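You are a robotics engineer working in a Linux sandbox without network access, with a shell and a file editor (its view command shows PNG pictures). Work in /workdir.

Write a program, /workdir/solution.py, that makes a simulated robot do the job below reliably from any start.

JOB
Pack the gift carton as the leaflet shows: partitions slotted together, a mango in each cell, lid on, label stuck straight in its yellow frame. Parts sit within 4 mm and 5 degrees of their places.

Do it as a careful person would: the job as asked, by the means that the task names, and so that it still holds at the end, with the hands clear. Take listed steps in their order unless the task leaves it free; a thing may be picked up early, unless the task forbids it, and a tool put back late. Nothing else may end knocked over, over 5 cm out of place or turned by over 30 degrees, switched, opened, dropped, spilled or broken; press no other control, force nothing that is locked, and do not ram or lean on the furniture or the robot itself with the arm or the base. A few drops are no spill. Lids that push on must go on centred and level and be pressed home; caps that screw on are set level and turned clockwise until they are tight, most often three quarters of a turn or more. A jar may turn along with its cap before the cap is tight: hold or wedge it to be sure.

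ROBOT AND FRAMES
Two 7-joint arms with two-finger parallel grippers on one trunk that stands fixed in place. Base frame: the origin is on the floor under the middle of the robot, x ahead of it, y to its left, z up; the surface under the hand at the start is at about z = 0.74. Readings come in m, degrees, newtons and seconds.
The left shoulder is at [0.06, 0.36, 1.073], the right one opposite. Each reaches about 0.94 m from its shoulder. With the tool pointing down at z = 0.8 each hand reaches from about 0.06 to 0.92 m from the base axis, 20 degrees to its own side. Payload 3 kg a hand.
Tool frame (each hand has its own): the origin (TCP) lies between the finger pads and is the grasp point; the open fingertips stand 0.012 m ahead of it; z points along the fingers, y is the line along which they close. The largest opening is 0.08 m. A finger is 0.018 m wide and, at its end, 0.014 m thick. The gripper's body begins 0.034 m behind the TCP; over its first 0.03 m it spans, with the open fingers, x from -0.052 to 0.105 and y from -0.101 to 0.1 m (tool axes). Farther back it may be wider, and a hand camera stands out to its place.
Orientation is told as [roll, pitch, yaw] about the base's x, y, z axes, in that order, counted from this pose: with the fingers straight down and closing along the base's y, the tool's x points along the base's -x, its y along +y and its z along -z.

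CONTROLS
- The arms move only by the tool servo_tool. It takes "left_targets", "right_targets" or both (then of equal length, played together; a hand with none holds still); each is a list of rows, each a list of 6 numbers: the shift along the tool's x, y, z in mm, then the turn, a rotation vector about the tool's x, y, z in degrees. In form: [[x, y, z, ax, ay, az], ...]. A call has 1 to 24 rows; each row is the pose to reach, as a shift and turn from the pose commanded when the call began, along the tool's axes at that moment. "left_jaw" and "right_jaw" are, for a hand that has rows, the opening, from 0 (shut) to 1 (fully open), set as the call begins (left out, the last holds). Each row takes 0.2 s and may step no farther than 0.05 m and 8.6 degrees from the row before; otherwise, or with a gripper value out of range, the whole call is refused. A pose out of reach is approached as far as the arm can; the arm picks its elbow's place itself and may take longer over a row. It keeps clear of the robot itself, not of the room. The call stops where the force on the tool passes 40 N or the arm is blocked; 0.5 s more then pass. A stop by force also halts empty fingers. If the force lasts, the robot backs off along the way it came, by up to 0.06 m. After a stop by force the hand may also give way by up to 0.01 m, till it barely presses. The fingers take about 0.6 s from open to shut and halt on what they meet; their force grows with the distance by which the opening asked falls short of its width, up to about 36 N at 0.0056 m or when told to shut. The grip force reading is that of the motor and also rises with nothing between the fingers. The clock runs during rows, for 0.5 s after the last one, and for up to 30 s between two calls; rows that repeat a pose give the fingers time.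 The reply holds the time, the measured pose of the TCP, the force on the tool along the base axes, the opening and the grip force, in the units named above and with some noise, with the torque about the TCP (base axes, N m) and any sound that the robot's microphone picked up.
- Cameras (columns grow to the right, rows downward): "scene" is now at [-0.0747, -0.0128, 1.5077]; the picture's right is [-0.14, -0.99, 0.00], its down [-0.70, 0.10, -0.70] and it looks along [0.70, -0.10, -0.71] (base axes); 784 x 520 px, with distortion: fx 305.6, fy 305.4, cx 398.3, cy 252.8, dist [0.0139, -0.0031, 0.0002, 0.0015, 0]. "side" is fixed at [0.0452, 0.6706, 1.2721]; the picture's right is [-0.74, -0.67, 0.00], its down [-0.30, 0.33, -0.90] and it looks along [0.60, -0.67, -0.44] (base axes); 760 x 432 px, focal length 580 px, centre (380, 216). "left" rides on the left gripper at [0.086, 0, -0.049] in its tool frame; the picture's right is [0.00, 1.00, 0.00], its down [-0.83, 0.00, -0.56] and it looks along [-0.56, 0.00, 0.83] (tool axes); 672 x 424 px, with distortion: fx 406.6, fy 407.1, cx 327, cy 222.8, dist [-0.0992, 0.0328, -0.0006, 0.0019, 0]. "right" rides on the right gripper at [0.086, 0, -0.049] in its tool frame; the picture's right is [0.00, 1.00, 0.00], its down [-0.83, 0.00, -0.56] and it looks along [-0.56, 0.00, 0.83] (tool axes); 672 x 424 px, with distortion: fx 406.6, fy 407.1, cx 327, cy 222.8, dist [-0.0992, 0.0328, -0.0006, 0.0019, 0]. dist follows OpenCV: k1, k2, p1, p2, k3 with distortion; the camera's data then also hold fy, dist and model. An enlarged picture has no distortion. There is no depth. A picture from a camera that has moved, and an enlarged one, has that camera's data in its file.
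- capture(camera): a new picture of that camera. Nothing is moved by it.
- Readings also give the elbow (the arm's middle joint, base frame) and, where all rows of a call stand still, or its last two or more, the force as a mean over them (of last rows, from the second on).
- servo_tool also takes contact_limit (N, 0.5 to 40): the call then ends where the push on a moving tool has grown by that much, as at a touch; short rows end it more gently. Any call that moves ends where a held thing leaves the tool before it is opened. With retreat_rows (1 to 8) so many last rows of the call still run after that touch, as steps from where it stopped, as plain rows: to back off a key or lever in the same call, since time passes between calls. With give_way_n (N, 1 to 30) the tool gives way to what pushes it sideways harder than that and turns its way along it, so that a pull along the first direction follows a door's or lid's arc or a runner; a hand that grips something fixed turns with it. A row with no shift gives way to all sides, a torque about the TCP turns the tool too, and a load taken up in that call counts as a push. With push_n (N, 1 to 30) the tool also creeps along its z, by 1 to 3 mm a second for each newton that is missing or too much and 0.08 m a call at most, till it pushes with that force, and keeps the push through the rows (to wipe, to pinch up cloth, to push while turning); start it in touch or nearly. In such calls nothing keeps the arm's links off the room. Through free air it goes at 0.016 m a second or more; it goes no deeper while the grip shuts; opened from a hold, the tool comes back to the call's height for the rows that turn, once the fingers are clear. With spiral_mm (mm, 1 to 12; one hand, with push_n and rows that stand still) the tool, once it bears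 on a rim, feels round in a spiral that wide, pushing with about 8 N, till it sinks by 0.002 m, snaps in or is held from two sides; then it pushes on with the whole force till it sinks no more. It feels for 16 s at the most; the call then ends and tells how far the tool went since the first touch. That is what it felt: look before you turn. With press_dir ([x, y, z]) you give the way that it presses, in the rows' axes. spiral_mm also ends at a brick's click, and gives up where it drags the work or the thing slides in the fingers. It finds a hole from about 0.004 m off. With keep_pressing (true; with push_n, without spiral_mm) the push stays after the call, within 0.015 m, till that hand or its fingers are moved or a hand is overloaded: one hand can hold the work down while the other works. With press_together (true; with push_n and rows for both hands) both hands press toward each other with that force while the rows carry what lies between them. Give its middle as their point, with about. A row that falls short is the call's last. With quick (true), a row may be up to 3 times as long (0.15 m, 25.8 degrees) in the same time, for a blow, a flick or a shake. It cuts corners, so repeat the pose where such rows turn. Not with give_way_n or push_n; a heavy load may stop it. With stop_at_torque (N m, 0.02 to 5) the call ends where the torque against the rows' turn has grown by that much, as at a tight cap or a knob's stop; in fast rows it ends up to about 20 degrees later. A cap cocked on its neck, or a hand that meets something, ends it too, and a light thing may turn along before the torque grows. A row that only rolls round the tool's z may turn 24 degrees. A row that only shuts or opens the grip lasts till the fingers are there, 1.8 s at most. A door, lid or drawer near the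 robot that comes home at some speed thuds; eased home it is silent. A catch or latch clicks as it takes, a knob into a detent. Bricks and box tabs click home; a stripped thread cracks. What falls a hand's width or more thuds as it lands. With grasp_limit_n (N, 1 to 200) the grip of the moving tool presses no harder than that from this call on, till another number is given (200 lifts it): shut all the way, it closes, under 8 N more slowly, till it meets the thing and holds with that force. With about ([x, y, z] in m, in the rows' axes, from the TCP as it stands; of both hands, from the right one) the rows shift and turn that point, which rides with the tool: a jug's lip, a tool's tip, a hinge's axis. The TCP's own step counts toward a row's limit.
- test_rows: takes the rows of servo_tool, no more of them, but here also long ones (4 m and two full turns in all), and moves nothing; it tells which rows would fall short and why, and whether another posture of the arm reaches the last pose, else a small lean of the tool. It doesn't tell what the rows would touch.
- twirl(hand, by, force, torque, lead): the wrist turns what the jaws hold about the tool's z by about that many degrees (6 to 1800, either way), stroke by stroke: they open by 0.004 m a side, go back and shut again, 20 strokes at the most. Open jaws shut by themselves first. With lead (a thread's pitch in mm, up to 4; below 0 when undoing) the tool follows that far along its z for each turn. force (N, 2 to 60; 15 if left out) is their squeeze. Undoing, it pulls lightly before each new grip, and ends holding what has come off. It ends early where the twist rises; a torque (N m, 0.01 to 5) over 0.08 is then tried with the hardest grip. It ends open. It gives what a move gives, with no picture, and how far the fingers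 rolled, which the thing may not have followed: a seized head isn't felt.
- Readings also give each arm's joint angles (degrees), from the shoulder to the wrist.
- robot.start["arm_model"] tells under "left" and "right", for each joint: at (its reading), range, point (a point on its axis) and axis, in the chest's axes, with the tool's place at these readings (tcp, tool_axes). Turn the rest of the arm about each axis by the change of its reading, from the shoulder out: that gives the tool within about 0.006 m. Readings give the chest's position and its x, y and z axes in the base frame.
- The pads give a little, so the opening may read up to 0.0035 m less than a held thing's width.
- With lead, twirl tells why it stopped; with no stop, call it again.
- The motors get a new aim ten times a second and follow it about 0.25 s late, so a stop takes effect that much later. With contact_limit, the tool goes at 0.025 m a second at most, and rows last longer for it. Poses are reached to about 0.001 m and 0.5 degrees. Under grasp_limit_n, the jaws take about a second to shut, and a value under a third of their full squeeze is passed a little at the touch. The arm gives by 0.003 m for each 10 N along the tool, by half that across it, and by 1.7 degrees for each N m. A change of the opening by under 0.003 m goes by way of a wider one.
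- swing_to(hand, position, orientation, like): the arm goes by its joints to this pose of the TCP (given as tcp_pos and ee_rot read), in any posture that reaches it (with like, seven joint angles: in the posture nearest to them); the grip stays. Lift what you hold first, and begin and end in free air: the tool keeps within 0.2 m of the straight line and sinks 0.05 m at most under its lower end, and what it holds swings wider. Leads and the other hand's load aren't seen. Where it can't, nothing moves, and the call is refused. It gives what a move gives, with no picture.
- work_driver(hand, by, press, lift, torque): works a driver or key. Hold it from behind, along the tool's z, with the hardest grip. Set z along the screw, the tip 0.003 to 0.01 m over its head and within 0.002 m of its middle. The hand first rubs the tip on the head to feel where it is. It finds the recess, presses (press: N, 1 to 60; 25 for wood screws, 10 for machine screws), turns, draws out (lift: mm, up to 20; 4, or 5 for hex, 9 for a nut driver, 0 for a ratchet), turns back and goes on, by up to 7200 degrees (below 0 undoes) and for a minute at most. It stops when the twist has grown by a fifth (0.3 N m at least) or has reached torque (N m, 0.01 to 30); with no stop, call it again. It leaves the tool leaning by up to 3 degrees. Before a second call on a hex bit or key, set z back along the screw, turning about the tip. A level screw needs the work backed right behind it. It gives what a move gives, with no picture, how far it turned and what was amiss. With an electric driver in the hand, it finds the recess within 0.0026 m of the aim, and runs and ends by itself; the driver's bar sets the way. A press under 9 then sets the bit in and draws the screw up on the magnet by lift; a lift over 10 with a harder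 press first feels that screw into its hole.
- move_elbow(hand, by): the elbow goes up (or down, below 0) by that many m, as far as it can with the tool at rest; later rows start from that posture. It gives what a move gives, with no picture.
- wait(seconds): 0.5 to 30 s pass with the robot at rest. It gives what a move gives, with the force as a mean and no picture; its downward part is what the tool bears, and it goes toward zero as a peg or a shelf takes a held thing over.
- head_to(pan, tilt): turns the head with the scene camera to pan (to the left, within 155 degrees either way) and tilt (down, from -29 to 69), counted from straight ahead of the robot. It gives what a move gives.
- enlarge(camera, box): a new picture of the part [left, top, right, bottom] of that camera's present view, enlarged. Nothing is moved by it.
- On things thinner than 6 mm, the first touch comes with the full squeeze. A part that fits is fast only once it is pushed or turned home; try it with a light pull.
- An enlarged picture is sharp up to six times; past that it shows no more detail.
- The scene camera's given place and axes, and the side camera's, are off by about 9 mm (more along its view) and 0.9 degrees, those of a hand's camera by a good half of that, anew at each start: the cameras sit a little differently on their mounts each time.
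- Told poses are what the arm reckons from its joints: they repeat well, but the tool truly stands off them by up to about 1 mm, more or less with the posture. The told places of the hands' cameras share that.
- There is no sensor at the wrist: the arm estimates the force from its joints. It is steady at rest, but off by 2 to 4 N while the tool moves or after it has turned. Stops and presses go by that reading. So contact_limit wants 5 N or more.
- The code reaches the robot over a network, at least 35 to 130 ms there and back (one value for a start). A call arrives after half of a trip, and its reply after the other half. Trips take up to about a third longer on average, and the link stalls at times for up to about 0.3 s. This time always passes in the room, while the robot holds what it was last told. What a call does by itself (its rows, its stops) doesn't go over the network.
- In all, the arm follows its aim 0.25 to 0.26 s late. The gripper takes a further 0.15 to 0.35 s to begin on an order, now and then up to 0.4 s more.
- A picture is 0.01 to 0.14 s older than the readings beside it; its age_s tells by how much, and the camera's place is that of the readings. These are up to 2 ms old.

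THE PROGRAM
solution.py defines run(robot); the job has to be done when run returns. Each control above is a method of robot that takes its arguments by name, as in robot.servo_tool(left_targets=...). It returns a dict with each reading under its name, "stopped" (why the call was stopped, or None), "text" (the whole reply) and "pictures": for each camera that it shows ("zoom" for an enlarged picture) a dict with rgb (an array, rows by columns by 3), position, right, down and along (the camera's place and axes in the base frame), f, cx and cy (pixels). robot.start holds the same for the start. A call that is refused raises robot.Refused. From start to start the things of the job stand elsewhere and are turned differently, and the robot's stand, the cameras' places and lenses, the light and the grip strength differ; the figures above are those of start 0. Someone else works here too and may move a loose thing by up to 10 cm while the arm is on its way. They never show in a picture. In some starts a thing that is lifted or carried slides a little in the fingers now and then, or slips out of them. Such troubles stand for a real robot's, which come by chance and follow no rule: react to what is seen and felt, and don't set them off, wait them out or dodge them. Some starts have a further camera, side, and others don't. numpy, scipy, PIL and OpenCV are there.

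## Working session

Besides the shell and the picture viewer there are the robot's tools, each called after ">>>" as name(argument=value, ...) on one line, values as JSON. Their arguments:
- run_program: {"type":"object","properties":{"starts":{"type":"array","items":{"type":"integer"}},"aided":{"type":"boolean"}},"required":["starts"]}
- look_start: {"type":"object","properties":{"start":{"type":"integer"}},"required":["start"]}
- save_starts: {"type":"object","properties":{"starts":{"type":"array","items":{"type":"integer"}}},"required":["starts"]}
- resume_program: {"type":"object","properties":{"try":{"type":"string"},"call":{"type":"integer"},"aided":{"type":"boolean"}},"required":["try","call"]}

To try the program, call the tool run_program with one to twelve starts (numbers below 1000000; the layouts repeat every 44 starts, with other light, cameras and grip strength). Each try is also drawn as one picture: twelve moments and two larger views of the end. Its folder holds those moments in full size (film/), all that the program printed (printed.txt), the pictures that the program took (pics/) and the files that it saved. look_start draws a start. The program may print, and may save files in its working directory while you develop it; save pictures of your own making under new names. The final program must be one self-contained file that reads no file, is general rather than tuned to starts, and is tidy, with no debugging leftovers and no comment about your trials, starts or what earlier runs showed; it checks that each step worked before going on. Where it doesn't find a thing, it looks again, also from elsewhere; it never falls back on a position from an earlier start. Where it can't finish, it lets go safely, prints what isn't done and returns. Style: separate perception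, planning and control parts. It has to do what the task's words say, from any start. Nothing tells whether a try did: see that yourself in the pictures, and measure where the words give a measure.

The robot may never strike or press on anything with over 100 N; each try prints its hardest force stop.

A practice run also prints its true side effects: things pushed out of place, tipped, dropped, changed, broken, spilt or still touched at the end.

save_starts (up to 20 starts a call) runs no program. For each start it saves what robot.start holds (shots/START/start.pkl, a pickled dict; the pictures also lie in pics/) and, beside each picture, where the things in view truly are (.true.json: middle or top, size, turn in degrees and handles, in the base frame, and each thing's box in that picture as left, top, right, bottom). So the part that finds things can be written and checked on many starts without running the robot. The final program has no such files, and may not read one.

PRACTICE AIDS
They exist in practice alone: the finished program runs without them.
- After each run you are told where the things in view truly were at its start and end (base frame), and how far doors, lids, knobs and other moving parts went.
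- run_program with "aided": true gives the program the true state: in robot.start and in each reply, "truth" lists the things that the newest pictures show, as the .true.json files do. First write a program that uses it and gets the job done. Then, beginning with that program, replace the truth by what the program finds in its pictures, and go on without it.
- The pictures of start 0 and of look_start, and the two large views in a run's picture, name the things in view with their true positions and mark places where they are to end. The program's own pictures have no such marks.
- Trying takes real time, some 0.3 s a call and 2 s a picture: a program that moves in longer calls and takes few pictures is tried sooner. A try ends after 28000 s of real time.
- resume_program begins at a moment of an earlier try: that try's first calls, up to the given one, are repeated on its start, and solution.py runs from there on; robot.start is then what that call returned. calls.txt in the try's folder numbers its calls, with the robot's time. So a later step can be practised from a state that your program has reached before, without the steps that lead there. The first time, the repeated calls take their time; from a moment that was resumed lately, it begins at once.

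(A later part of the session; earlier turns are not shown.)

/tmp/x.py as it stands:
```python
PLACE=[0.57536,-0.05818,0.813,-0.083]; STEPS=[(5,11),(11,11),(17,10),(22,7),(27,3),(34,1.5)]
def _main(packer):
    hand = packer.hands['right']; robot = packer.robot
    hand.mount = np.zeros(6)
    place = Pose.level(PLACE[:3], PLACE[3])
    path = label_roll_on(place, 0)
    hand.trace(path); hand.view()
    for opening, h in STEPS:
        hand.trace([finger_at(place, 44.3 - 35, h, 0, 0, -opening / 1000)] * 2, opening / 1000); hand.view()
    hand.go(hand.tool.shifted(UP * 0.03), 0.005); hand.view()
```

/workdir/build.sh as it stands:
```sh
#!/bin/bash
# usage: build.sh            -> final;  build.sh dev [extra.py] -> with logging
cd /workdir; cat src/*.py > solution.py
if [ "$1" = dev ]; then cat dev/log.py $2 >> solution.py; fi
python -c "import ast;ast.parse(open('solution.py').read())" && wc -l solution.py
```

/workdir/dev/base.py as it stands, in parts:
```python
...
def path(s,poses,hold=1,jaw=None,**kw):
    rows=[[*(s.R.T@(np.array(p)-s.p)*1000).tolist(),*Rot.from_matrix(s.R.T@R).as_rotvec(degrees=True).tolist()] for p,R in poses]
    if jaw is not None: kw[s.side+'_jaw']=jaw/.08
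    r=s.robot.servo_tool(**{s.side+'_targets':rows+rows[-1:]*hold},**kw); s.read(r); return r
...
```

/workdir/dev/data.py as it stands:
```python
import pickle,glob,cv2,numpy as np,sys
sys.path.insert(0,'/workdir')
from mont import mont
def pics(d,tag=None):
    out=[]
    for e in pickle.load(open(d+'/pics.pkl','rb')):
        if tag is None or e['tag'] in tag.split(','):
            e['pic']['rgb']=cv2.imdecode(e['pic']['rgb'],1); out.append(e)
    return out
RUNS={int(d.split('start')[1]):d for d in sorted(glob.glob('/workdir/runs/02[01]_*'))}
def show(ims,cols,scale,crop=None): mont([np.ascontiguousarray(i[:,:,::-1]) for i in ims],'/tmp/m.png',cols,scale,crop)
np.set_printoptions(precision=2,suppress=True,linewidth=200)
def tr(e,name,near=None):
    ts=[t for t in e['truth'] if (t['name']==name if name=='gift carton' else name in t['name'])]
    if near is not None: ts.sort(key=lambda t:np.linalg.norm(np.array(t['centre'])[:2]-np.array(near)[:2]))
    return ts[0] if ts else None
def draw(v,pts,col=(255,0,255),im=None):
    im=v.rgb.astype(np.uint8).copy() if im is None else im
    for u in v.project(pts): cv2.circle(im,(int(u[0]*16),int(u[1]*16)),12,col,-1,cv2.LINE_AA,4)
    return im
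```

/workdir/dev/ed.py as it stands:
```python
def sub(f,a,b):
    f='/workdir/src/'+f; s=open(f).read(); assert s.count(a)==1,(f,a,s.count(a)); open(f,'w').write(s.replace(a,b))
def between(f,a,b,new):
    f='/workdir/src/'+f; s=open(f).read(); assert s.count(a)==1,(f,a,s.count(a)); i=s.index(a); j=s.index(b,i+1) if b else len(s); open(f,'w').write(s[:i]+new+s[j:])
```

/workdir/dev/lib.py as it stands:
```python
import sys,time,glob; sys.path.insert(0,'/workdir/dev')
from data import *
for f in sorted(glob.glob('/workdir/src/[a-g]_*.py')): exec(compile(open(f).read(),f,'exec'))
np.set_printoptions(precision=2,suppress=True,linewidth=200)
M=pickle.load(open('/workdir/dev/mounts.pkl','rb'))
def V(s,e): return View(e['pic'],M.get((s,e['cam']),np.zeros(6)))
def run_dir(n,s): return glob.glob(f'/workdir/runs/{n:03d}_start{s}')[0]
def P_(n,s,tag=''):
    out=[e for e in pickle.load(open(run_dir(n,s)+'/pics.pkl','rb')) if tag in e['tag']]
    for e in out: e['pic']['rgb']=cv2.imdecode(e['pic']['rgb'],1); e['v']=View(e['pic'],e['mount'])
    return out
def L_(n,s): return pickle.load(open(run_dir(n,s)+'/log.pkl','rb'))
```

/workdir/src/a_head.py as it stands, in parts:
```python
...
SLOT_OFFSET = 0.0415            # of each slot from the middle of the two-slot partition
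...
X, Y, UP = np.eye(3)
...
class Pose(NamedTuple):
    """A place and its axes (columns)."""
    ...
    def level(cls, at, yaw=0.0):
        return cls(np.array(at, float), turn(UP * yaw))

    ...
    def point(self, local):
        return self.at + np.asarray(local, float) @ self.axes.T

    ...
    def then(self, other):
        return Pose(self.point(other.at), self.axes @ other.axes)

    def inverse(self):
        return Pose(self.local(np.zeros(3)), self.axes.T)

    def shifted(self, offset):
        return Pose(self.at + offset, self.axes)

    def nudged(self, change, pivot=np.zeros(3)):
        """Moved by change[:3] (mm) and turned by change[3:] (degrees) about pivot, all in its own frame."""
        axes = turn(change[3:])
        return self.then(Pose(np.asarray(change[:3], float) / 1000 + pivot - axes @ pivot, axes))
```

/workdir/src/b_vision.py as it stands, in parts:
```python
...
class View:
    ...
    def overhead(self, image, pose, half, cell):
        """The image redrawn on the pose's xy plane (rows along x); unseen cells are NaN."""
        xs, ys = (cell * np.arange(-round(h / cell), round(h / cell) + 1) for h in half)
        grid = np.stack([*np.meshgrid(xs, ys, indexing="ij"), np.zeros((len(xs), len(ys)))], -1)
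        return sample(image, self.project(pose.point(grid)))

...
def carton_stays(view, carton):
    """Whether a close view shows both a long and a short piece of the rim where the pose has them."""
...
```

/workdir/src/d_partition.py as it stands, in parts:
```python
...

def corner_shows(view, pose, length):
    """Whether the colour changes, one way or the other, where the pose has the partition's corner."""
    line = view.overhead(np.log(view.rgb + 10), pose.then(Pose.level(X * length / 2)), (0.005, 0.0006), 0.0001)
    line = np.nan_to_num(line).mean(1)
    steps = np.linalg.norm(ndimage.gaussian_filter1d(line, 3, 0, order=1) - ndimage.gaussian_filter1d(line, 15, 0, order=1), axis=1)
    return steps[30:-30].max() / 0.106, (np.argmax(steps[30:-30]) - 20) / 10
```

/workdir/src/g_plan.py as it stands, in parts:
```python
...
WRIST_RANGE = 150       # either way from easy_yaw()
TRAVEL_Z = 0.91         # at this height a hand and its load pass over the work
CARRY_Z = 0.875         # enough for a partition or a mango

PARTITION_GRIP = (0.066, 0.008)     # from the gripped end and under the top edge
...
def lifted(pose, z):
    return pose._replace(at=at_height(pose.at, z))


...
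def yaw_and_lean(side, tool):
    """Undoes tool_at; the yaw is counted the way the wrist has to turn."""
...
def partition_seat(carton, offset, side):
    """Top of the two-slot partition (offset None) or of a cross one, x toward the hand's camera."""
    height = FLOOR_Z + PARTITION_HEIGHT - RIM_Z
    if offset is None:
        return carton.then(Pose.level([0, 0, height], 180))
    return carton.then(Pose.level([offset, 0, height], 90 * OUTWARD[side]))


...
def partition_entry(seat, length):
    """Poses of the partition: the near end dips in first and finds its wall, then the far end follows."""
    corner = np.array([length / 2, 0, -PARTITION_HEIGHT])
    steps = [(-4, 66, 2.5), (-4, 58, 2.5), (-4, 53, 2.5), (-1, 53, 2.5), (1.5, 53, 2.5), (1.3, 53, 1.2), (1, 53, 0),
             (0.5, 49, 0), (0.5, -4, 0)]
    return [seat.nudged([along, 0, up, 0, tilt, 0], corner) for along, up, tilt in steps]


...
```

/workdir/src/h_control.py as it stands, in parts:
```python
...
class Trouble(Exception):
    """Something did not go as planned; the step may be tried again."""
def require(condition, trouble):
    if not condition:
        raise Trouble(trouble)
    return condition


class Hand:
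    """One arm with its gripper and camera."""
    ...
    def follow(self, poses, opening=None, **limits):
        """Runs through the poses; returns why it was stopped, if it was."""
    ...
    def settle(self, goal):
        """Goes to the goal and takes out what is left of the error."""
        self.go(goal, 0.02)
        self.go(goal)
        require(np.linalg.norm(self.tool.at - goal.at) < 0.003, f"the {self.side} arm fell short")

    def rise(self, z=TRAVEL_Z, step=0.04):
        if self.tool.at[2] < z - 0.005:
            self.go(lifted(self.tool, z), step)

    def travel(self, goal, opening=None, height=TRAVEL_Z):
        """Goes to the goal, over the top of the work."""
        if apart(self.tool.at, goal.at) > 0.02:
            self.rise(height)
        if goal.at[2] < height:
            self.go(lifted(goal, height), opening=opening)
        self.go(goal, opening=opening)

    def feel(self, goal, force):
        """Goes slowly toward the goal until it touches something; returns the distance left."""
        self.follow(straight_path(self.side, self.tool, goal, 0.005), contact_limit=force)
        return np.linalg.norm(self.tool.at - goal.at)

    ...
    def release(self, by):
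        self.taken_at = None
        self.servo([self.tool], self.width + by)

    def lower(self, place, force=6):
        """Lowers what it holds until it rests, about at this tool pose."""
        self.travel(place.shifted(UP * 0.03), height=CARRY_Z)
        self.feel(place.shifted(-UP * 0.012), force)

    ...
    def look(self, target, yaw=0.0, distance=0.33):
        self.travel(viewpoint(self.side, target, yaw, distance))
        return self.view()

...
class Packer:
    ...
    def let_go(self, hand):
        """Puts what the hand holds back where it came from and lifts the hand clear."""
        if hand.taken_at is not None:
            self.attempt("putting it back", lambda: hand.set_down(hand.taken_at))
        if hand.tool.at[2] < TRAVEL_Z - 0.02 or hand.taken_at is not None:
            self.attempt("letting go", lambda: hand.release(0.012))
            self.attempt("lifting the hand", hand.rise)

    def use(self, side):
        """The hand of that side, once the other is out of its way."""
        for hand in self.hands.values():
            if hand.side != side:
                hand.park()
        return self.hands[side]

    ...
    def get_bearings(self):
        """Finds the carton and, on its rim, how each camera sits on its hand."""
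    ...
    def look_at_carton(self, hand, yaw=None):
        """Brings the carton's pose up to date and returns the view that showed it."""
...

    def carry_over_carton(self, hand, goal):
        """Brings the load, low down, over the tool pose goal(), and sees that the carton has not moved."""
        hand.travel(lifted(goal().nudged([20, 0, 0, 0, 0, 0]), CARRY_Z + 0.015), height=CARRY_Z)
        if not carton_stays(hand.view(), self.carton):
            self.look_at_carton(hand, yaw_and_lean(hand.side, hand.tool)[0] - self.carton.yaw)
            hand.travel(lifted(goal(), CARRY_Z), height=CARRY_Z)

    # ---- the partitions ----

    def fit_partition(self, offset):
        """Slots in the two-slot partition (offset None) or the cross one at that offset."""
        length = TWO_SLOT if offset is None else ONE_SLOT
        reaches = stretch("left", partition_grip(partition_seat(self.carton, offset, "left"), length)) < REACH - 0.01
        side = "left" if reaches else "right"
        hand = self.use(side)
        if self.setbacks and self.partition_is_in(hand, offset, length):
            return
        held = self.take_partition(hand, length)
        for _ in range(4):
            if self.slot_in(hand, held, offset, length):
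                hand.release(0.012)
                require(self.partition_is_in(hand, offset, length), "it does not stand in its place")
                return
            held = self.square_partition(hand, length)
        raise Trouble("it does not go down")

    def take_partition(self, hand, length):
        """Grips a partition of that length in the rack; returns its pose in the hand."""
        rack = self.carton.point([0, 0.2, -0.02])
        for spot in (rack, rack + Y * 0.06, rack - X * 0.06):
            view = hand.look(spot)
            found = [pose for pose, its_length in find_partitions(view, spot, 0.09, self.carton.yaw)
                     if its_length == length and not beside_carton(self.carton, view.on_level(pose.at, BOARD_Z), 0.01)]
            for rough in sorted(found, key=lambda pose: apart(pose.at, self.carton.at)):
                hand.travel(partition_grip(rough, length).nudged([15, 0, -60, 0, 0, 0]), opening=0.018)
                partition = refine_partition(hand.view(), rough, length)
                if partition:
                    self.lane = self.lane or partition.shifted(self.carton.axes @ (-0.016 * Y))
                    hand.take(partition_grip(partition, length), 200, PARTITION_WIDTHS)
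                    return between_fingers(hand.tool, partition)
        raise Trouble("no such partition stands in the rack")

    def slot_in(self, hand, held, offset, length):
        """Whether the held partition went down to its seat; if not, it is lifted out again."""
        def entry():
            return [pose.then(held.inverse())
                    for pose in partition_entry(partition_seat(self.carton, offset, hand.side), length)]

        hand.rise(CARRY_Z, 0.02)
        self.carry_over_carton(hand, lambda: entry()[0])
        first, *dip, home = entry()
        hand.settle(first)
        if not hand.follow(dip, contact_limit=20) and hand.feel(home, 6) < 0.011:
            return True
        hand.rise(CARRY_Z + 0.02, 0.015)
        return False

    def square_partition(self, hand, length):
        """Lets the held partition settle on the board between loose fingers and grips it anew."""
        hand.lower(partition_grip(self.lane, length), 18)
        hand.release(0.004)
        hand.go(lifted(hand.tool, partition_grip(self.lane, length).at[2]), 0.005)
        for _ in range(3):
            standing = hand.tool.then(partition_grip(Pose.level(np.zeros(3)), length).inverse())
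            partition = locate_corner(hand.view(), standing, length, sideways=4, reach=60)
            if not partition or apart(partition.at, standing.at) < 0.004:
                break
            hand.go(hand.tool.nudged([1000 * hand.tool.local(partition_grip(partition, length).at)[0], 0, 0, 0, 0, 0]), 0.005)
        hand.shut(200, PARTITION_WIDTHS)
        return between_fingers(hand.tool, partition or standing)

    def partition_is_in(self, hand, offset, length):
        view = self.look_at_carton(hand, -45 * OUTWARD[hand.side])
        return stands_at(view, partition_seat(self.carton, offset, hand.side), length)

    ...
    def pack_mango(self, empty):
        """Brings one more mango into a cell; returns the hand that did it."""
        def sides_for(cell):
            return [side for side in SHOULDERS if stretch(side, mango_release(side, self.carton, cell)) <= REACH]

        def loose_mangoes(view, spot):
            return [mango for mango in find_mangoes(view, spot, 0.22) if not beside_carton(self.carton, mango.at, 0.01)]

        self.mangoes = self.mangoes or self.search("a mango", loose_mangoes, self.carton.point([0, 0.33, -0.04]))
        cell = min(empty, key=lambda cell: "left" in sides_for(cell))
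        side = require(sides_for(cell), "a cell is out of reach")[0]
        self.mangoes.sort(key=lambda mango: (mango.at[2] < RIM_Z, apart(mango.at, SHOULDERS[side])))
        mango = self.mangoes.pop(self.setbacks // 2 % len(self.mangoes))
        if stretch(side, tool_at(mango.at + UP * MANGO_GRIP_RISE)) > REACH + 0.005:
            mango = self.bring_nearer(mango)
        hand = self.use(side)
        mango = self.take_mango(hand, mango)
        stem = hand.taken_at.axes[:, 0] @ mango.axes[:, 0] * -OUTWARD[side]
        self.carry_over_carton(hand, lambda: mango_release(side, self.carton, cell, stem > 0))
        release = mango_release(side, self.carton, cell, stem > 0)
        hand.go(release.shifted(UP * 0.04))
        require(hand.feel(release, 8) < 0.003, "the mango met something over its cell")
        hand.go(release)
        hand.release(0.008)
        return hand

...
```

```bash
cd /workdir && python - <<'E'
import sys; sys.path.insert(0,'/workdir/dev')
from ed import *
between('d_partition.py','def corner_shows(',None,'''def corner_shows(view, pose, length):
    """Whether the colour steps, one way or the other, within 3 mm of where the pose has the corner."""
    line = view.overhead(np.log(view.rgb + 10), pose.then(Pose.level(X * length / 2)), (0.006, 0.0006), 0.0001)
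    sharp, soft = (ndimage.gaussian_filter1d(np.nan_to_num(line).mean(1), blur, 0, order=1) for blur in (3, 15))
    return np.linalg.norm(sharp - soft, axis=1)[30:-30].max() > 0.012
''')
f='h_control.py'
sub('g_plan.py','''TRAVEL_Z = 0.91         # at this height a hand and its load pass over the work
CARRY_Z = 0.875         # enough for a partition or a mango
''','''TRAVEL_Z = 0.915        # at this height a hand passes over the work, even if its load droops
MANGO_CARRY_Z = 0.875
''')
sub(f,'''        self.travel(place.shifted(UP * 0.03), height=CARRY_Z)''','''        self.travel(place.shifted(UP * 0.05))''')
between(f,'    def carry_over_carton(','    # ---- the partitions','''    def carry_over_carton(self, hand, goal, height=TRAVEL_Z):
        """Brings the load near the tool pose goal() and sees that the carton has not moved; returns the view."""
        hand.travel(lifted(goal().nudged([20, 0, 0, 0, 0, 0]), max(height, 0.89)), height=height)
        view = hand.view()
        if not carton_stays(view, self.carton):
            self.look_at_carton(hand, yaw_and_lean(hand.side, hand.tool)[0] - self.carton.yaw)
            hand.travel(lifted(goal(), height), height=height)
            view = hand.view()
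        return view

''')
between(f,'        for _ in range(4):\n            if self.slot_in','    def take_partition(','''        for attempt in range(5):
            if self.slot_in(hand, held, offset, length, wary=attempt < 3):
                hand.release(0.012)
                require(self.partition_is_in(hand, offset, length), "it does not stand in its place")
                return
            hand.rise(step=0.015)
            held = self.square_partition(hand, length)
        raise Trouble("it does not go down")

''')
between(f,'    def slot_in(','    def square_partition(','''    def slot_in(self, hand, held, offset, length, wary):
        """Whether the held partition went down to its seat; a wary hand stops if it has slid in the fingers."""
        def entry():
            return [pose.then(held.inverse())
                    for pose in partition_entry(partition_seat(self.carton, offset, hand.side), length)]

        def has_slid(view):
            return wary and not corner_shows(view, hand.tool.then(held), length)

        hand.rise(step=0.02)
        if has_slid(hand.view()) or has_slid(self.carry_over_carton(hand, lambda: entry()[0])):
            return False
        first, *dip, home = entry()
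        hand.settle(first)
        return not hand.follow(dip, contact_limit=20) and hand.feel(home, 6) < 0.011

''')
sub(f,'stem > 0))\n','stem > 0), MANGO_CARRY_Z)\n')
sub(f,'hand.rise(CARRY_Z, 0.02)','hand.rise(MANGO_CARRY_Z, 0.02)')
E
cat > dev/x_drop.py <<'E'
class _Dropped(Exception): pass
def _arm(packer, T):
    """drop whatever is held after T seconds of carrying"""
    state = dict(t=0.0, on=True)
    for hand in packer.hands.values():
        def servo(poses, opening=None, hand=hand, **kw):
            if state['on'] and hand.taken_at is not None:
                dur = 0.2 * len(poses)
                if state['t'] + dur > T:
                    k = int((T - state['t']) / 0.2); state['on'] = False
                    if k: Hand.servo(hand, poses[:k], opening, **kw)
                    hand.taken_at = None
                    Hand.servo(hand, (poses[k:] + [poses[-1]] * 3)[:4], hand.width + 0.014, **kw)
                    raise Trouble('dropped by test')
                state['t'] += dur
            return Hand.servo(hand, poses, opening, **kw)
        hand.servo = servo
    return state
def _rng(packer, salt=0):
    s = packer.robot.start
    return np.random.default_rng([salt, int(s['pictures']['scene']['rgb'][::7, ::7].sum())])
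E
cat dev/x_drop.py > /tmp/x.py; cat >> /tmp/x.py <<'E'
def survey(packer):
    hand = packer.use('left')
    for h in packer.hands.values(): packer.let_go(h)
    spot = packer.carton.point([0, 0.07, -0.03])
    for yaw, aside in ((0, -0.07), (-90, 0), (40, 0.03), (-160, 0)):
        hand.look(spot + Y * aside, yaw, 0.36)
    print([(t['name'][:3], t['centre'], t['yaw'], t['tilt'], t['foot_top_z']) for t in packer.robot.pics[-2]['truth'] if 'slot' in t['name'] and (t['tilt'] or t['foot_top_z'][1] > 0.805)])
def _main(packer):
    rng = _rng(packer); packer.get_bearings(); offs = [None, SLOT_OFFSET, -SLOT_OFFSET]; k = rng.integers(3)
    try:
        for o in offs[:k]: packer.fit_partition(o)
    except Trouble as e: print(e); survey(packer); return
    for o, T in zip(offs[k:k + 2], (rng.uniform(2.0, 6.5), rng.uniform(0.4, 2.4))):
        _arm(packer, T)
        try: packer.fit_partition(o)
        except Trouble as e: print(o, round(T, 1), e)
        survey(packer)
E
./build.sh dev /tmp/x.py
```

```text
1381 solution.py
```

>>> run_program(starts=[15,16,17,18,19,20,21,22,23,25], aided=true)

```text
start 15: the program ran to its end; ended at 130 s after 72 calls; force stops 0; side effects: none; picture: runs/028_start15/film.png
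truly, at the start (base frame, m): two-slot partition middle [0.645, 0.005, 0.774], turned 0.0 degrees; one-slot partition middle [0.645, 0.04, 0.774], turned 0.0 degrees; one-slot partition middle [0.645, 0.075, 0.774], turned 0.0 degrees; gift mango middle [0.535, 0.145, 0.773], turned 2.0 degrees; gift mango middle [0.536, 0.244, 0.773], turned 175.0 degrees; gift mango middle [0.65, 0.152, 0.772], turned -4.0 degrees; gift mango middle [0.653, 0.235, 0.773], turned 1.0 degrees; gift mango middle [0.771, 0.154, 0.773], turned -178.0 degrees; gift mango middle [0.77, 0.235, 0.773], turned -4.0 degrees; carton lid middle [0.596, -0.505, 0.774], turned -101.0 degrees; class label middle [0.797, -0.46, 0.808], turned -90.0 degrees; folded orange t-shirt middle [0.644, 0.457, 0.769], turned -89.0 degrees; folded orange t-shirt middle [0.638, 0.463, 0.75], turned -91.0 degrees; gift carton middle [0.645, -0.16, 0.779], turned -90.0 degrees; gift carton board middle [0.645, -0.16, 0.774], turned -90.0 degrees
truly, at the end (base frame, m): two-slot partition middle [0.634, -0.161, 0.808], turned -1.0 degrees; one-slot partition middle [0.652, 0.005, 0.763], turned 0.0 degrees; one-slot partition middle [0.645, 0.075, 0.774], turned 0.0 degrees; gift mango middle [0.535, 0.145, 0.773], turned 2.0 degrees; gift mango middle [0.536, 0.244, 0.773], turned 175.0 degrees; gift mango middle [0.65, 0.152, 0.772], turned -4.0 degrees; gift mango middle [0.653, 0.235, 0.773], turned 1.0 degrees; gift mango middle [0.771, 0.154, 0.773], turned -178.0 degrees; gift mango middle [0.77, 0.235, 0.773], turned -4.0 degrees; carton lid middle [0.596, -0.505, 0.774], turned -101.0 degrees; class label middle [0.797, -0.46, 0.808], turned -90.0 degrees; gift carton middle [0.645, -0.16,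 0.779], turned -90.0 degrees; gift carton leaflet middle [0.941, -0.145, 0.873], turned -91.0 degrees; gift carton board middle [0.645, -0.16, 0.774], turned -90.0 degrees
None 2.8 dropped by test
[('two', [0.634, -0.161, 0.808], -1.0, 15, [0.752, 0.864])]
0.0415 2.0 dropped by test
[('two', [0.634, -0.161, 0.808], -1.0, 15, [0.752, 0.864]), ('one', [0.652, 0.005, 0.763], 0.0, 90, [0.762, 0.765])]

start 16: the program ran to its end; ended at 125 s after 71 calls; force stops 0; side effects: none; picture: runs/028_start16/film.png
truly, at the start (base frame, m): two-slot partition middle [0.695, 0.155, 0.774], turned 0.0 degrees; one-slot partition middle [0.695, 0.19, 0.774], turned 0.0 degrees; one-slot partition middle [0.695, 0.225, 0.774], turned 0.0 degrees; gift mango middle [0.585, 0.295, 0.773], turned 2.0 degrees; gift mango middle [0.586, 0.394, 0.773], turned 175.0 degrees; gift mango middle [0.487, 0.152, 0.767], turned 173.0 degrees; gift mango middle [0.703, 0.385, 0.773], turned 1.0 degrees; gift mango middle [0.821, 0.305, 0.773], turned -178.0 degrees; gift mango middle [0.82, 0.386, 0.773], turned -4.0 degrees; carton lid middle [0.648, -0.332, 0.774], turned 111.0 degrees; class label middle [0.847, -0.31, 0.808], turned -90.0 degrees; folded orange t-shirt middle [0.693, 0.608, 0.769], turned -89.0 degrees; folded orange t-shirt middle [0.687, 0.613, 0.75], turned -91.0 degrees; gift carton middle [0.695, -0.01, 0.779], turned -90.0 degrees
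truly, at the end (base frame, m): two-slot partition middle [0.692, -0.008, 0.807], turned -1.0 degrees; one-slot partition middle [0.705, 0.143, 0.773], turned -12.0 degrees; one-slot partition middle [0.695, 0.225, 0.774], turned 0.0 degrees; gift mango middle [0.585, 0.295, 0.773], turned 2.0 degrees; gift mango middle [0.586, 0.394, 0.773], turned 175.0 degrees; gift mango middle [0.487, 0.152, 0.767], turned 173.0 degrees; gift mango middle [0.703, 0.385, 0.773], turned 1.0 degrees; gift mango middle [0.821, 0.305, 0.773], turned -178.0 degrees; gift mango middle [0.82, 0.386, 0.773], turned -4.0 degrees; carton lid middle [0.648, -0.332, 0.774], turned 111.0 degrees; class label middle [0.847, -0.31, 0.808], turned -90.0 degrees; gift carton middle [0.695, -0.01, 0.779], turned -90.0 degrees; gift carton leaflet middle [0.985, -0.01, 0.873], turned -90.0 degrees; gift carton board middle [0.695, -0.01, 0.774], turned -90.0 degrees
None 2.9 dropped by test
[('two', [0.692, -0.008, 0.807], -1.0, 15, [0.752, 0.862])]
0.0415 1.7 dropped by test
[('two', [0.692, -0.008, 0.807], -1.0, 15, [0.752, 0.862]), ('one', [0.705, 0.143, 0.773], -12.0, 19, [0.748, 0.798])]

start 17: the program ran to its end; ended at 156 s after 95 calls; force stops 0; side effects: none; picture: runs/028_start17/film.png
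truly, at the start (base frame, m): two-slot partition middle [0.645, 0.005, 0.774], turned 0.0 degrees; one-slot partition middle [0.645, 0.04, 0.774], turned 0.0 degrees; one-slot partition middle [0.645, 0.075, 0.774], turned 0.0 degrees; gift mango middle [0.535, 0.145, 0.773], turned 2.0 degrees; gift mango middle [0.536, 0.244, 0.773], turned 175.0 degrees; gift mango middle [0.65, 0.152, 0.772], turned -4.0 degrees; gift mango middle [0.653, 0.235, 0.773], turned 1.0 degrees; gift mango middle [0.771, 0.154, 0.773], turned -178.0 degrees; gift mango middle [0.77, 0.235, 0.773], turned -4.0 degrees; carton lid middle [0.519, -0.509, 0.773], turned -119.0 degrees; class label middle [0.797, -0.46, 0.808], turned -90.0 degrees; gift carton middle [0.645, -0.16, 0.779], turned -90.0 degrees; gift carton board middle [0.645, -0.16, 0.774], turned -90.0 degrees; folded orange t-shirt middle [0.644, 0.457, 0.769], turned -89.0 degrees; folded orange t-shirt middle [0.638, 0.463, 0.75], turned -91.0 degrees
truly, at the end (base frame, m): two-slot partition middle [0.644, -0.16, 0.778], turned 0.0 degrees; one-slot partition middle [0.686, -0.162, 0.819], turned 90.0 degrees; one-slot partition middle [0.647, 0.075, 0.774], turned 0.0 degrees; gift mango middle [0.535, 0.145, 0.773], turned 2.0 degrees; gift mango middle [0.536, 0.244, 0.773], turned 175.0 degrees; gift mango middle [0.65, 0.152, 0.772], turned -4.0 degrees; gift mango middle [0.653, 0.235, 0.773], turned 1.0 degrees; gift mango middle [0.771, 0.154, 0.773], turned -178.0 degrees; gift mango middle [0.77, 0.235, 0.773], turned -4.0 degrees; carton lid middle [0.519, -0.509, 0.773], turned -119.0 degrees; class label middle [0.797, -0.46, 0.808], turned -90.0 degrees; gift carton middle [0.645, -0.16,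 0.779], turned -90.0 degrees; gift carton board middle [0.645, -0.16, 0.774], turned -90.0 degrees; gift carton leaflet middle [0.948, -0.184, 0.873], turned -90.0 degrees
0.0415 4.9 dropped by test
[('one', [0.686, -0.162, 0.82], 90.0, 7, [0.779, 0.86])]
-0.0415 0.4 dropped by test
[('one', [0.686, -0.162, 0.819], 90.0, 7, [0.779, 0.86])]

start 18: the program ran to its end; ended at 144 s after 89 calls; force stops 0; side effects: none; picture: runs/028_start18/film.png
truly, at the start (base frame, m): two-slot partition middle [0.695, 0.155, 0.774], turned 0.0 degrees; one-slot partition middle [0.695, 0.19, 0.774], turned 0.0 degrees; one-slot partition middle [0.695, 0.225, 0.774], turned 0.0 degrees; gift mango middle [0.585, 0.295, 0.773], turned 2.0 degrees; gift mango middle [0.586, 0.394, 0.773], turned 175.0 degrees; gift mango middle [0.7, 0.302, 0.772], turned -4.0 degrees; gift mango middle [0.703, 0.385, 0.773], turned 1.0 degrees; gift mango middle [0.821, 0.305, 0.773], turned -178.0 degrees; gift mango middle [0.82, 0.386, 0.773], turned -4.0 degrees; carton lid middle [0.681, -0.311, 0.774], turned 91.0 degrees; class label middle [0.847, -0.31, 0.808], turned -90.0 degrees; gift carton middle [0.695, -0.01, 0.779], turned -90.0 degrees; gift carton board middle [0.695, -0.01, 0.774], turned -90.0 degrees; folded orange t-shirt middle [0.693, 0.608, 0.769], turned -89.0 degrees
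truly, at the end (base frame, m): two-slot partition middle [0.695, -0.009, 0.778], turned 0.0 degrees; one-slot partition middle [0.736, -0.009, 0.778], turned -90.0 degrees; one-slot partition middle [0.665, 0.093, 0.811], turned -51.0 degrees; gift mango middle [0.585, 0.295, 0.773], turned 2.0 degrees; gift mango middle [0.586, 0.394, 0.773], turned 175.0 degrees; gift mango middle [0.7, 0.302, 0.772], turned -4.0 degrees; gift mango middle [0.703, 0.385, 0.773], turned 1.0 degrees; gift mango middle [0.821, 0.305, 0.773], turned -178.0 degrees; gift mango middle [0.82, 0.386, 0.773], turned -4.0 degrees; carton lid middle [0.681, -0.311, 0.774], turned 91.0 degrees; class label middle [0.847, -0.31, 0.808], turned -90.0 degrees; gift carton middle [0.695, -0.009, 0.779], turned -90.0 degrees; gift carton leaflet middle [0.985, -0.01, 0.873], turned -90.0 degrees; gift carton board middle [0.695, -0.01, 0.774], turned -90.0 degrees
-0.0415 2.5 dropped by test
[('one', [0.665, 0.093, 0.811], -51.0, 92, [0.804, 0.818])]

start 19: the program ran to its end; ended at 123 s after 74 calls; force stops 0; side effects: none; picture: runs/028_start19/film.png
truly, at the start (base frame, m): two-slot partition middle [0.645, 0.155, 0.774], turned 0.0 degrees; one-slot partition middle [0.645, 0.19, 0.774], turned 0.0 degrees; one-slot partition middle [0.645, 0.225, 0.774], turned 0.0 degrees; gift mango middle [0.535, 0.295, 0.773], turned 2.0 degrees; gift mango middle [0.536, 0.394, 0.773], turned 175.0 degrees; gift mango middle [0.65, 0.302, 0.772], turned -4.0 degrees; gift mango middle [0.653, 0.385, 0.773], turned 1.0 degrees; gift mango middle [0.771, 0.305, 0.773], turned -178.0 degrees; gift mango middle [0.77, 0.386, 0.773], turned -4.0 degrees; carton lid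 middle [0.555, -0.313, 0.774], turned -158.0 degrees; class label middle [0.797, -0.31, 0.808], turned -90.0 degrees; folded orange t-shirt middle [0.643, 0.608, 0.769], turned -89.0 degrees; folded orange t-shirt middle [0.637, 0.613, 0.75], turned -91.0 degrees; gift carton middle [0.645, -0.01, 0.779], turned -90.0 degrees; gift carton board middle [0.645, -0.01, 0.774], turned -90.0 degrees
truly, at the end (base frame, m): two-slot partition middle [0.648, -0.01, 0.807], turned 0.0 degrees; one-slot partition middle [0.639, 0.207, 0.78], turned 0.0 degrees; one-slot partition middle [0.645, 0.226, 0.774], turned 0.0 degrees; gift mango middle [0.535, 0.295, 0.773], turned 2.0 degrees; gift mango middle [0.536, 0.394, 0.773], turned 175.0 degrees; gift mango middle [0.65, 0.302, 0.772], turned -4.0 degrees; gift mango middle [0.653, 0.385, 0.773], turned 1.0 degrees; gift mango middle [0.771, 0.305, 0.773], turned -178.0 degrees; gift mango middle [0.77, 0.386, 0.773], turned -4.0 degrees; carton lid middle [0.555, -0.313, 0.774], turned -158.0 degrees; class label middle [0.797, -0.31, 0.808], turned -90.0 degrees; gift carton middle [0.645, -0.01, 0.779], turned -90.0 degrees; gift carton leaflet middle [0.935, -0.01, 0.873], turned -90.0 degrees; gift carton board middle [0.645, -0.01, 0.774], turned -90.0 degrees
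None 4.1 dropped by test
[('two', [0.648, -0.01, 0.807], 0.0, 14, [0.752, 0.862])]
0.0415 1.0 it slipped out of the fingers
[('two', [0.648, -0.01, 0.807], 0.0, 14, [0.752, 0.862]), ('one', [0.639, 0.207, 0.78], 0.0, 45, [0.76, 0.799]), ('one', [0.645, 0.226, 0.774], 0.0, 4, [0.748, 0.8])]

start 20: the program ran to its end; ended at 141 s after 89 calls; force stops 0; side effects: none; picture: runs/028_start20/film.png
truly, at the start (base frame, m): two-slot partition middle [0.645, 0.105, 0.774], turned 0.0 degrees; one-slot partition middle [0.645, 0.14, 0.774], turned 0.0 degrees; one-slot partition middle [0.645, 0.175, 0.774], turned 0.0 degrees; gift mango middle [0.535, 0.245, 0.773], turned 2.0 degrees; gift mango middle [0.536, 0.344, 0.773], turned 175.0 degrees; gift mango middle [0.65, 0.252, 0.772], turned -4.0 degrees; gift mango middle [0.653, 0.335, 0.773], turned 1.0 degrees; gift mango middle [0.771, 0.254, 0.773], turned -178.0 degrees; gift mango middle [0.77, 0.335, 0.773], turned -4.0 degrees; carton lid middle [0.541, -0.376, 0.774], turned -179.0 degrees; class label middle [0.797, -0.36, 0.808], turned -90.0 degrees; gift carton middle [0.645, -0.06, 0.779], turned -90.0 degrees; gift carton board middle [0.645, -0.06, 0.774], turned -90.0 degrees; folded orange t-shirt middle [0.644, 0.557, 0.769], turned -89.0 degrees; folded orange t-shirt middle [0.638, 0.563, 0.75], turned -91.0 degrees
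truly, at the end (base frame, m): two-slot partition middle [0.645, -0.061, 0.778], turned 0.0 degrees; one-slot partition middle [0.686, -0.06, 0.778], turned -90.0 degrees; one-slot partition middle [0.583, -0.036, 0.807], turned -80.0 degrees; gift mango middle [0.535, 0.245, 0.773], turned 2.0 degrees; gift mango middle [0.536, 0.344, 0.773], turned 175.0 degrees; gift mango middle [0.65, 0.252, 0.772], turned -4.0 degrees; gift mango middle [0.653, 0.335, 0.773], turned 1.0 degrees; gift mango middle [0.771, 0.254, 0.773], turned -178.0 degrees; gift mango middle [0.77, 0.335, 0.773], turned -4.0 degrees; carton lid middle [0.541, -0.376, 0.774], turned -179.0 degrees; class label middle [0.797, -0.36, 0.808], turned -90.0 degrees; gift carton middle [0.645, -0.06, 0.779], turned -90.0 degrees; gift carton leaflet middle [0.942, -0.072, 0.873], turned -90.0 degrees; gift carton board middle [0.645, -0.06, 0.774], turned -90.0 degrees
-0.0415 3.7 dropped by test
[('one', [0.583, -0.036, 0.807], -80.0, 91, [0.799, 0.814])]

start 21: the program ran to its end; ended at 128 s after 74 calls; force stops 0; side effects: none; picture: runs/028_start21/film.png
truly, at the start (base frame, m): two-slot partition middle [0.695, 0.105, 0.774], turned 0.0 degrees; one-slot partition middle [0.695, 0.14, 0.774], turned 0.0 degrees; one-slot partition middle [0.695, 0.175, 0.774], turned 0.0 degrees; gift mango middle [0.585, 0.245, 0.773], turned 2.0 degrees; gift mango middle [0.586, 0.344, 0.773], turned 175.0 degrees; gift mango middle [0.7, 0.252, 0.772], turned -4.0 degrees; gift mango middle [0.703, 0.335, 0.773], turned 1.0 degrees; gift mango middle [0.821, 0.255, 0.773], turned -178.0 degrees; gift mango middle [0.82, 0.336, 0.773], turned -4.0 degrees; carton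 lid middle [0.567, -0.373, 0.774], turned -131.0 degrees; class label middle [0.847, -0.36, 0.808], turned -90.0 degrees; gift carton middle [0.695, -0.06, 0.779], turned -90.0 degrees; gift carton board middle [0.695, -0.06, 0.774], turned -90.0 degrees; gift carton leaflet middle [0.985, -0.06, 0.873], turned -90.0 degrees
truly, at the end (base frame, m): two-slot partition middle [0.694, -0.06, 0.778], turned 0.0 degrees; one-slot partition middle [0.696, 0.14, 0.774], turned 0.0 degrees; one-slot partition middle [0.695, 0.175, 0.774], turned 0.0 degrees; gift mango middle [0.585, 0.245, 0.773], turned 2.0 degrees; gift mango middle [0.586, 0.344, 0.773], turned 175.0 degrees; gift mango middle [0.7, 0.252, 0.772], turned -4.0 degrees; gift mango middle [0.703, 0.335, 0.773], turned 1.0 degrees; gift mango middle [0.821, 0.255, 0.773], turned -178.0 degrees; gift mango middle [0.82, 0.336, 0.773], turned -4.0 degrees; carton lid middle [0.567, -0.373, 0.774], turned -131.0 degrees; class label middle [0.847, -0.36, 0.808], turned -90.0 degrees; gift carton middle [0.693, -0.06, 0.779], turned -90.0 degrees; gift carton leaflet middle [0.985, -0.06, 0.873], turned -90.0 degrees; gift carton board middle [0.695, -0.06, 0.774], turned -90.0 degrees
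None 5.4 dropped by test
[]
0.0415 1.4 dropped by test
[]

start 22: the program ran to its end; ended at 151 s after 91 calls; force stops 0; side effects: none; picture: runs/028_start22/film.png
truly, at the start (base frame, m): two-slot partition middle [0.695, 0.155, 0.774], turned 0.0 degrees; one-slot partition middle [0.695, 0.19, 0.774], turned 0.0 degrees; one-slot partition middle [0.695, 0.225, 0.774], turned 0.0 degrees; gift mango middle [0.585, 0.295, 0.773], turned 2.0 degrees; gift mango middle [0.586, 0.394, 0.773], turned 175.0 degrees; gift mango middle [0.7, 0.302, 0.772], turned -4.0 degrees; gift mango middle [0.703, 0.385, 0.773], turned 1.0 degrees; gift mango middle [0.821, 0.305, 0.773], turned -178.0 degrees; gift mango middle [0.82, 0.386, 0.773], turned -4.0 degrees; carton lid middle [0.59, -0.33, 0.774], turned 135.0 degrees; class label middle [0.847, -0.31, 0.808], turned -90.0 degrees; folded orange t-shirt middle [0.693, 0.608, 0.769], turned -89.0 degrees; folded orange t-shirt middle [0.687, 0.613, 0.75], turned -91.0 degrees; gift carton middle [0.695, -0.01, 0.779], turned -90.0 degrees; gift carton board middle [0.695, -0.01, 0.774], turned -90.0 degrees
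truly, at the end (base frame, m): two-slot partition middle [0.694, -0.01, 0.778], turned 0.0 degrees; one-slot partition middle [0.735, -0.008, 0.807], turned -89.0 degrees; one-slot partition middle [0.695, 0.225, 0.774], turned 0.0 degrees; gift mango middle [0.585, 0.295, 0.773], turned 2.0 degrees; gift mango middle [0.586, 0.394, 0.773], turned 175.0 degrees; gift mango middle [0.7, 0.302, 0.772], turned -4.0 degrees; gift mango middle [0.703, 0.385, 0.773], turned 1.0 degrees; gift mango middle [0.821, 0.305, 0.773], turned -178.0 degrees; gift mango middle [0.82, 0.386, 0.773], turned -4.0 degrees; carton lid middle [0.59, -0.33, 0.774], turned 135.0 degrees; class label middle [0.847, -0.31, 0.808], turned -90.0 degrees; gift carton middle [0.694, -0.01, 0.779], turned -90.0 degrees; gift carton leaflet middle [0.985, -0.01, 0.873], turned -90.0 degrees; gift carton board middle [0.695, -0.01, 0.774], turned -90.0 degrees
0.0415 4.4 dropped by test
[('one', [0.735, -0.008, 0.807], -89.0, 15, [0.752, 0.861])]
-0.0415 0.8 dropped by test
[('one', [0.735, -0.008, 0.807], -89.0, 15, [0.752, 0.861])]

start 23: the program ran to its end; ended at 160 s after 94 calls; force stops 0; side effects: none; picture: runs/028_start23/film.png
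truly, at the start (base frame, m): two-slot partition middle [0.695, 0.055, 0.774], turned 0.0 degrees; one-slot partition middle [0.695, 0.09, 0.774], turned 0.0 degrees; one-slot partition middle [0.695, 0.125, 0.774], turned 0.0 degrees; gift mango middle [0.585, 0.195, 0.773], turned 2.0 degrees; gift mango middle [0.586, 0.294, 0.773], turned 175.0 degrees; gift mango middle [0.483, -0.029, 0.765], turned -69.0 degrees; gift mango middle [0.703, 0.285, 0.773], turned 1.0 degrees; gift mango middle [0.821, 0.204, 0.773], turned -178.0 degrees; gift mango middle [0.82, 0.285, 0.773], turned -4.0 degrees; carton lid middle [0.611, -0.441, 0.774], turned 130.0 degrees; class label middle [0.847, -0.41, 0.808], turned -90.0 degrees; gift carton middle [0.695, -0.11, 0.779], turned -90.0 degrees; gift carton board middle [0.695, -0.11, 0.774], turned -90.0 degrees; folded orange t-shirt middle [0.694, 0.507, 0.769], turned -89.0 degrees; folded orange t-shirt middle [0.688, 0.513, 0.75], turned -91.0 degrees
truly, at the end (base frame, m): two-slot partition middle [0.694, -0.11, 0.778], turned 0.0 degrees; one-slot partition middle [0.735, -0.11, 0.778], turned 90.0 degrees; one-slot partition middle [0.696, 0.098, 0.763], turned 0.0 degrees; gift mango middle [0.585, 0.195, 0.773], turned 2.0 degrees; gift mango middle [0.586, 0.294, 0.773], turned 175.0 degrees; gift mango middle [0.483, -0.029, 0.765], turned -69.0 degrees; gift mango middle [0.703, 0.285, 0.773], turned 1.0 degrees; gift mango middle [0.821, 0.204, 0.773], turned -178.0 degrees; gift mango middle [0.82, 0.285, 0.773], turned -4.0 degrees; carton lid middle [0.611, -0.441, 0.774], turned 130.0 degrees; class label middle [0.847, -0.41, 0.808], turned -90.0 degrees; gift carton middle [0.694, -0.11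, 0.779], turned -90.0 degrees; gift carton board middle [0.695, -0.11, 0.774], turned -90.0 degrees; gift carton leaflet middle [0.996, -0.113, 0.873], turned -91.0 degrees
0.0415 4.7 dropped by test
[('two', [0.694, -0.11, 0.778], 0.0, 1, [0.752, 0.804])]
-0.0415 1.6 dropped by test
[('two', [0.694, -0.11, 0.778], 0.0, 1, [0.752, 0.804]), ('one', [0.696, 0.098, 0.763], 0.0, 90, [0.762, 0.765])]

start 25: the program ran to its end; ended at 154 s after 95 calls; force stops 0; side effects: none; picture: runs/028_start25/film.png
truly, at the start (base frame, m): two-slot partition middle [0.645, 0.055, 0.774], turned 0.0 degrees; one-slot partition middle [0.645, 0.09, 0.774], turned 0.0 degrees; one-slot partition middle [0.645, 0.125, 0.774], turned 0.0 degrees; gift mango middle [0.535, 0.195, 0.773], turned 2.0 degrees; gift mango middle [0.536, 0.294, 0.773], turned 175.0 degrees; gift mango middle [0.65, 0.202, 0.772], turned -4.0 degrees; gift mango middle [0.653, 0.285, 0.773], turned 1.0 degrees; gift mango middle [0.771, 0.204, 0.773], turned -178.0 degrees; gift mango middle [0.77, 0.285, 0.773], turned -4.0 degrees; carton lid middle [0.58, -0.505, 0.774], turned -17.0 degrees; class label middle [0.797, -0.41, 0.808], turned -90.0 degrees; gift carton middle [0.645, -0.11, 0.779], turned -90.0 degrees; gift carton board middle [0.645, -0.11, 0.774], turned -90.0 degrees; folded orange t-shirt middle [0.644, 0.507, 0.769], turned -89.0 degrees; folded orange t-shirt middle [0.638, 0.513, 0.75], turned -91.0 degrees; gift carton leaflet middle [0.935, -0.11, 0.873], turned -90.0 degrees
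truly, at the end (base frame, m): two-slot partition middle [0.644, -0.111, 0.778], turned 0.0 degrees; one-slot partition middle [0.686, -0.111, 0.778], turned -90.0 degrees; one-slot partition middle [0.644, 0.124, 0.783], turned 0.0 degrees; gift mango middle [0.535, 0.195, 0.773], turned 2.0 degrees; gift mango middle [0.536, 0.294, 0.773], turned 175.0 degrees; gift mango middle [0.65, 0.202, 0.772], turned -4.0 degrees; gift mango middle [0.653, 0.285, 0.773], turned 1.0 degrees; gift mango middle [0.771, 0.204, 0.773], turned -178.0 degrees; gift mango middle [0.77, 0.285, 0.773], turned -4.0 degrees; carton lid middle [0.58, -0.505, 0.774], turned -17.0 degrees; class label middle [0.797, -0.41, 0.808], turned -90.0 degrees; gift carton middle [0.645, -0.11, 0.779], turned -90.0 degrees; gift carton leaflet middle [0.935, -0.11, 0.873], turned -90.0 degrees; gift carton board middle [0.645, -0.11, 0.774], turned -90.0 degrees
0.0415 6.3 dropped by test
[]
-0.0415 0.4 dropped by test
[('one', [0.644, 0.124, 0.783], 0.0, 5, [0.748, 0.817])]
```

```bash
cd /workdir && python - <<'E'
import sys; sys.path.insert(0,'dev')
from lib import *
ims=[]
for s,k in ((15,1),(16,1),(17,0),(18,0),(19,1)):
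    P=P_(28,s,'survey'); ims+=[e['pic']['rgb'] for e in P[4*k:4*k+4]]
show(ims,4,.7)
E
```

```text
(no output)
```

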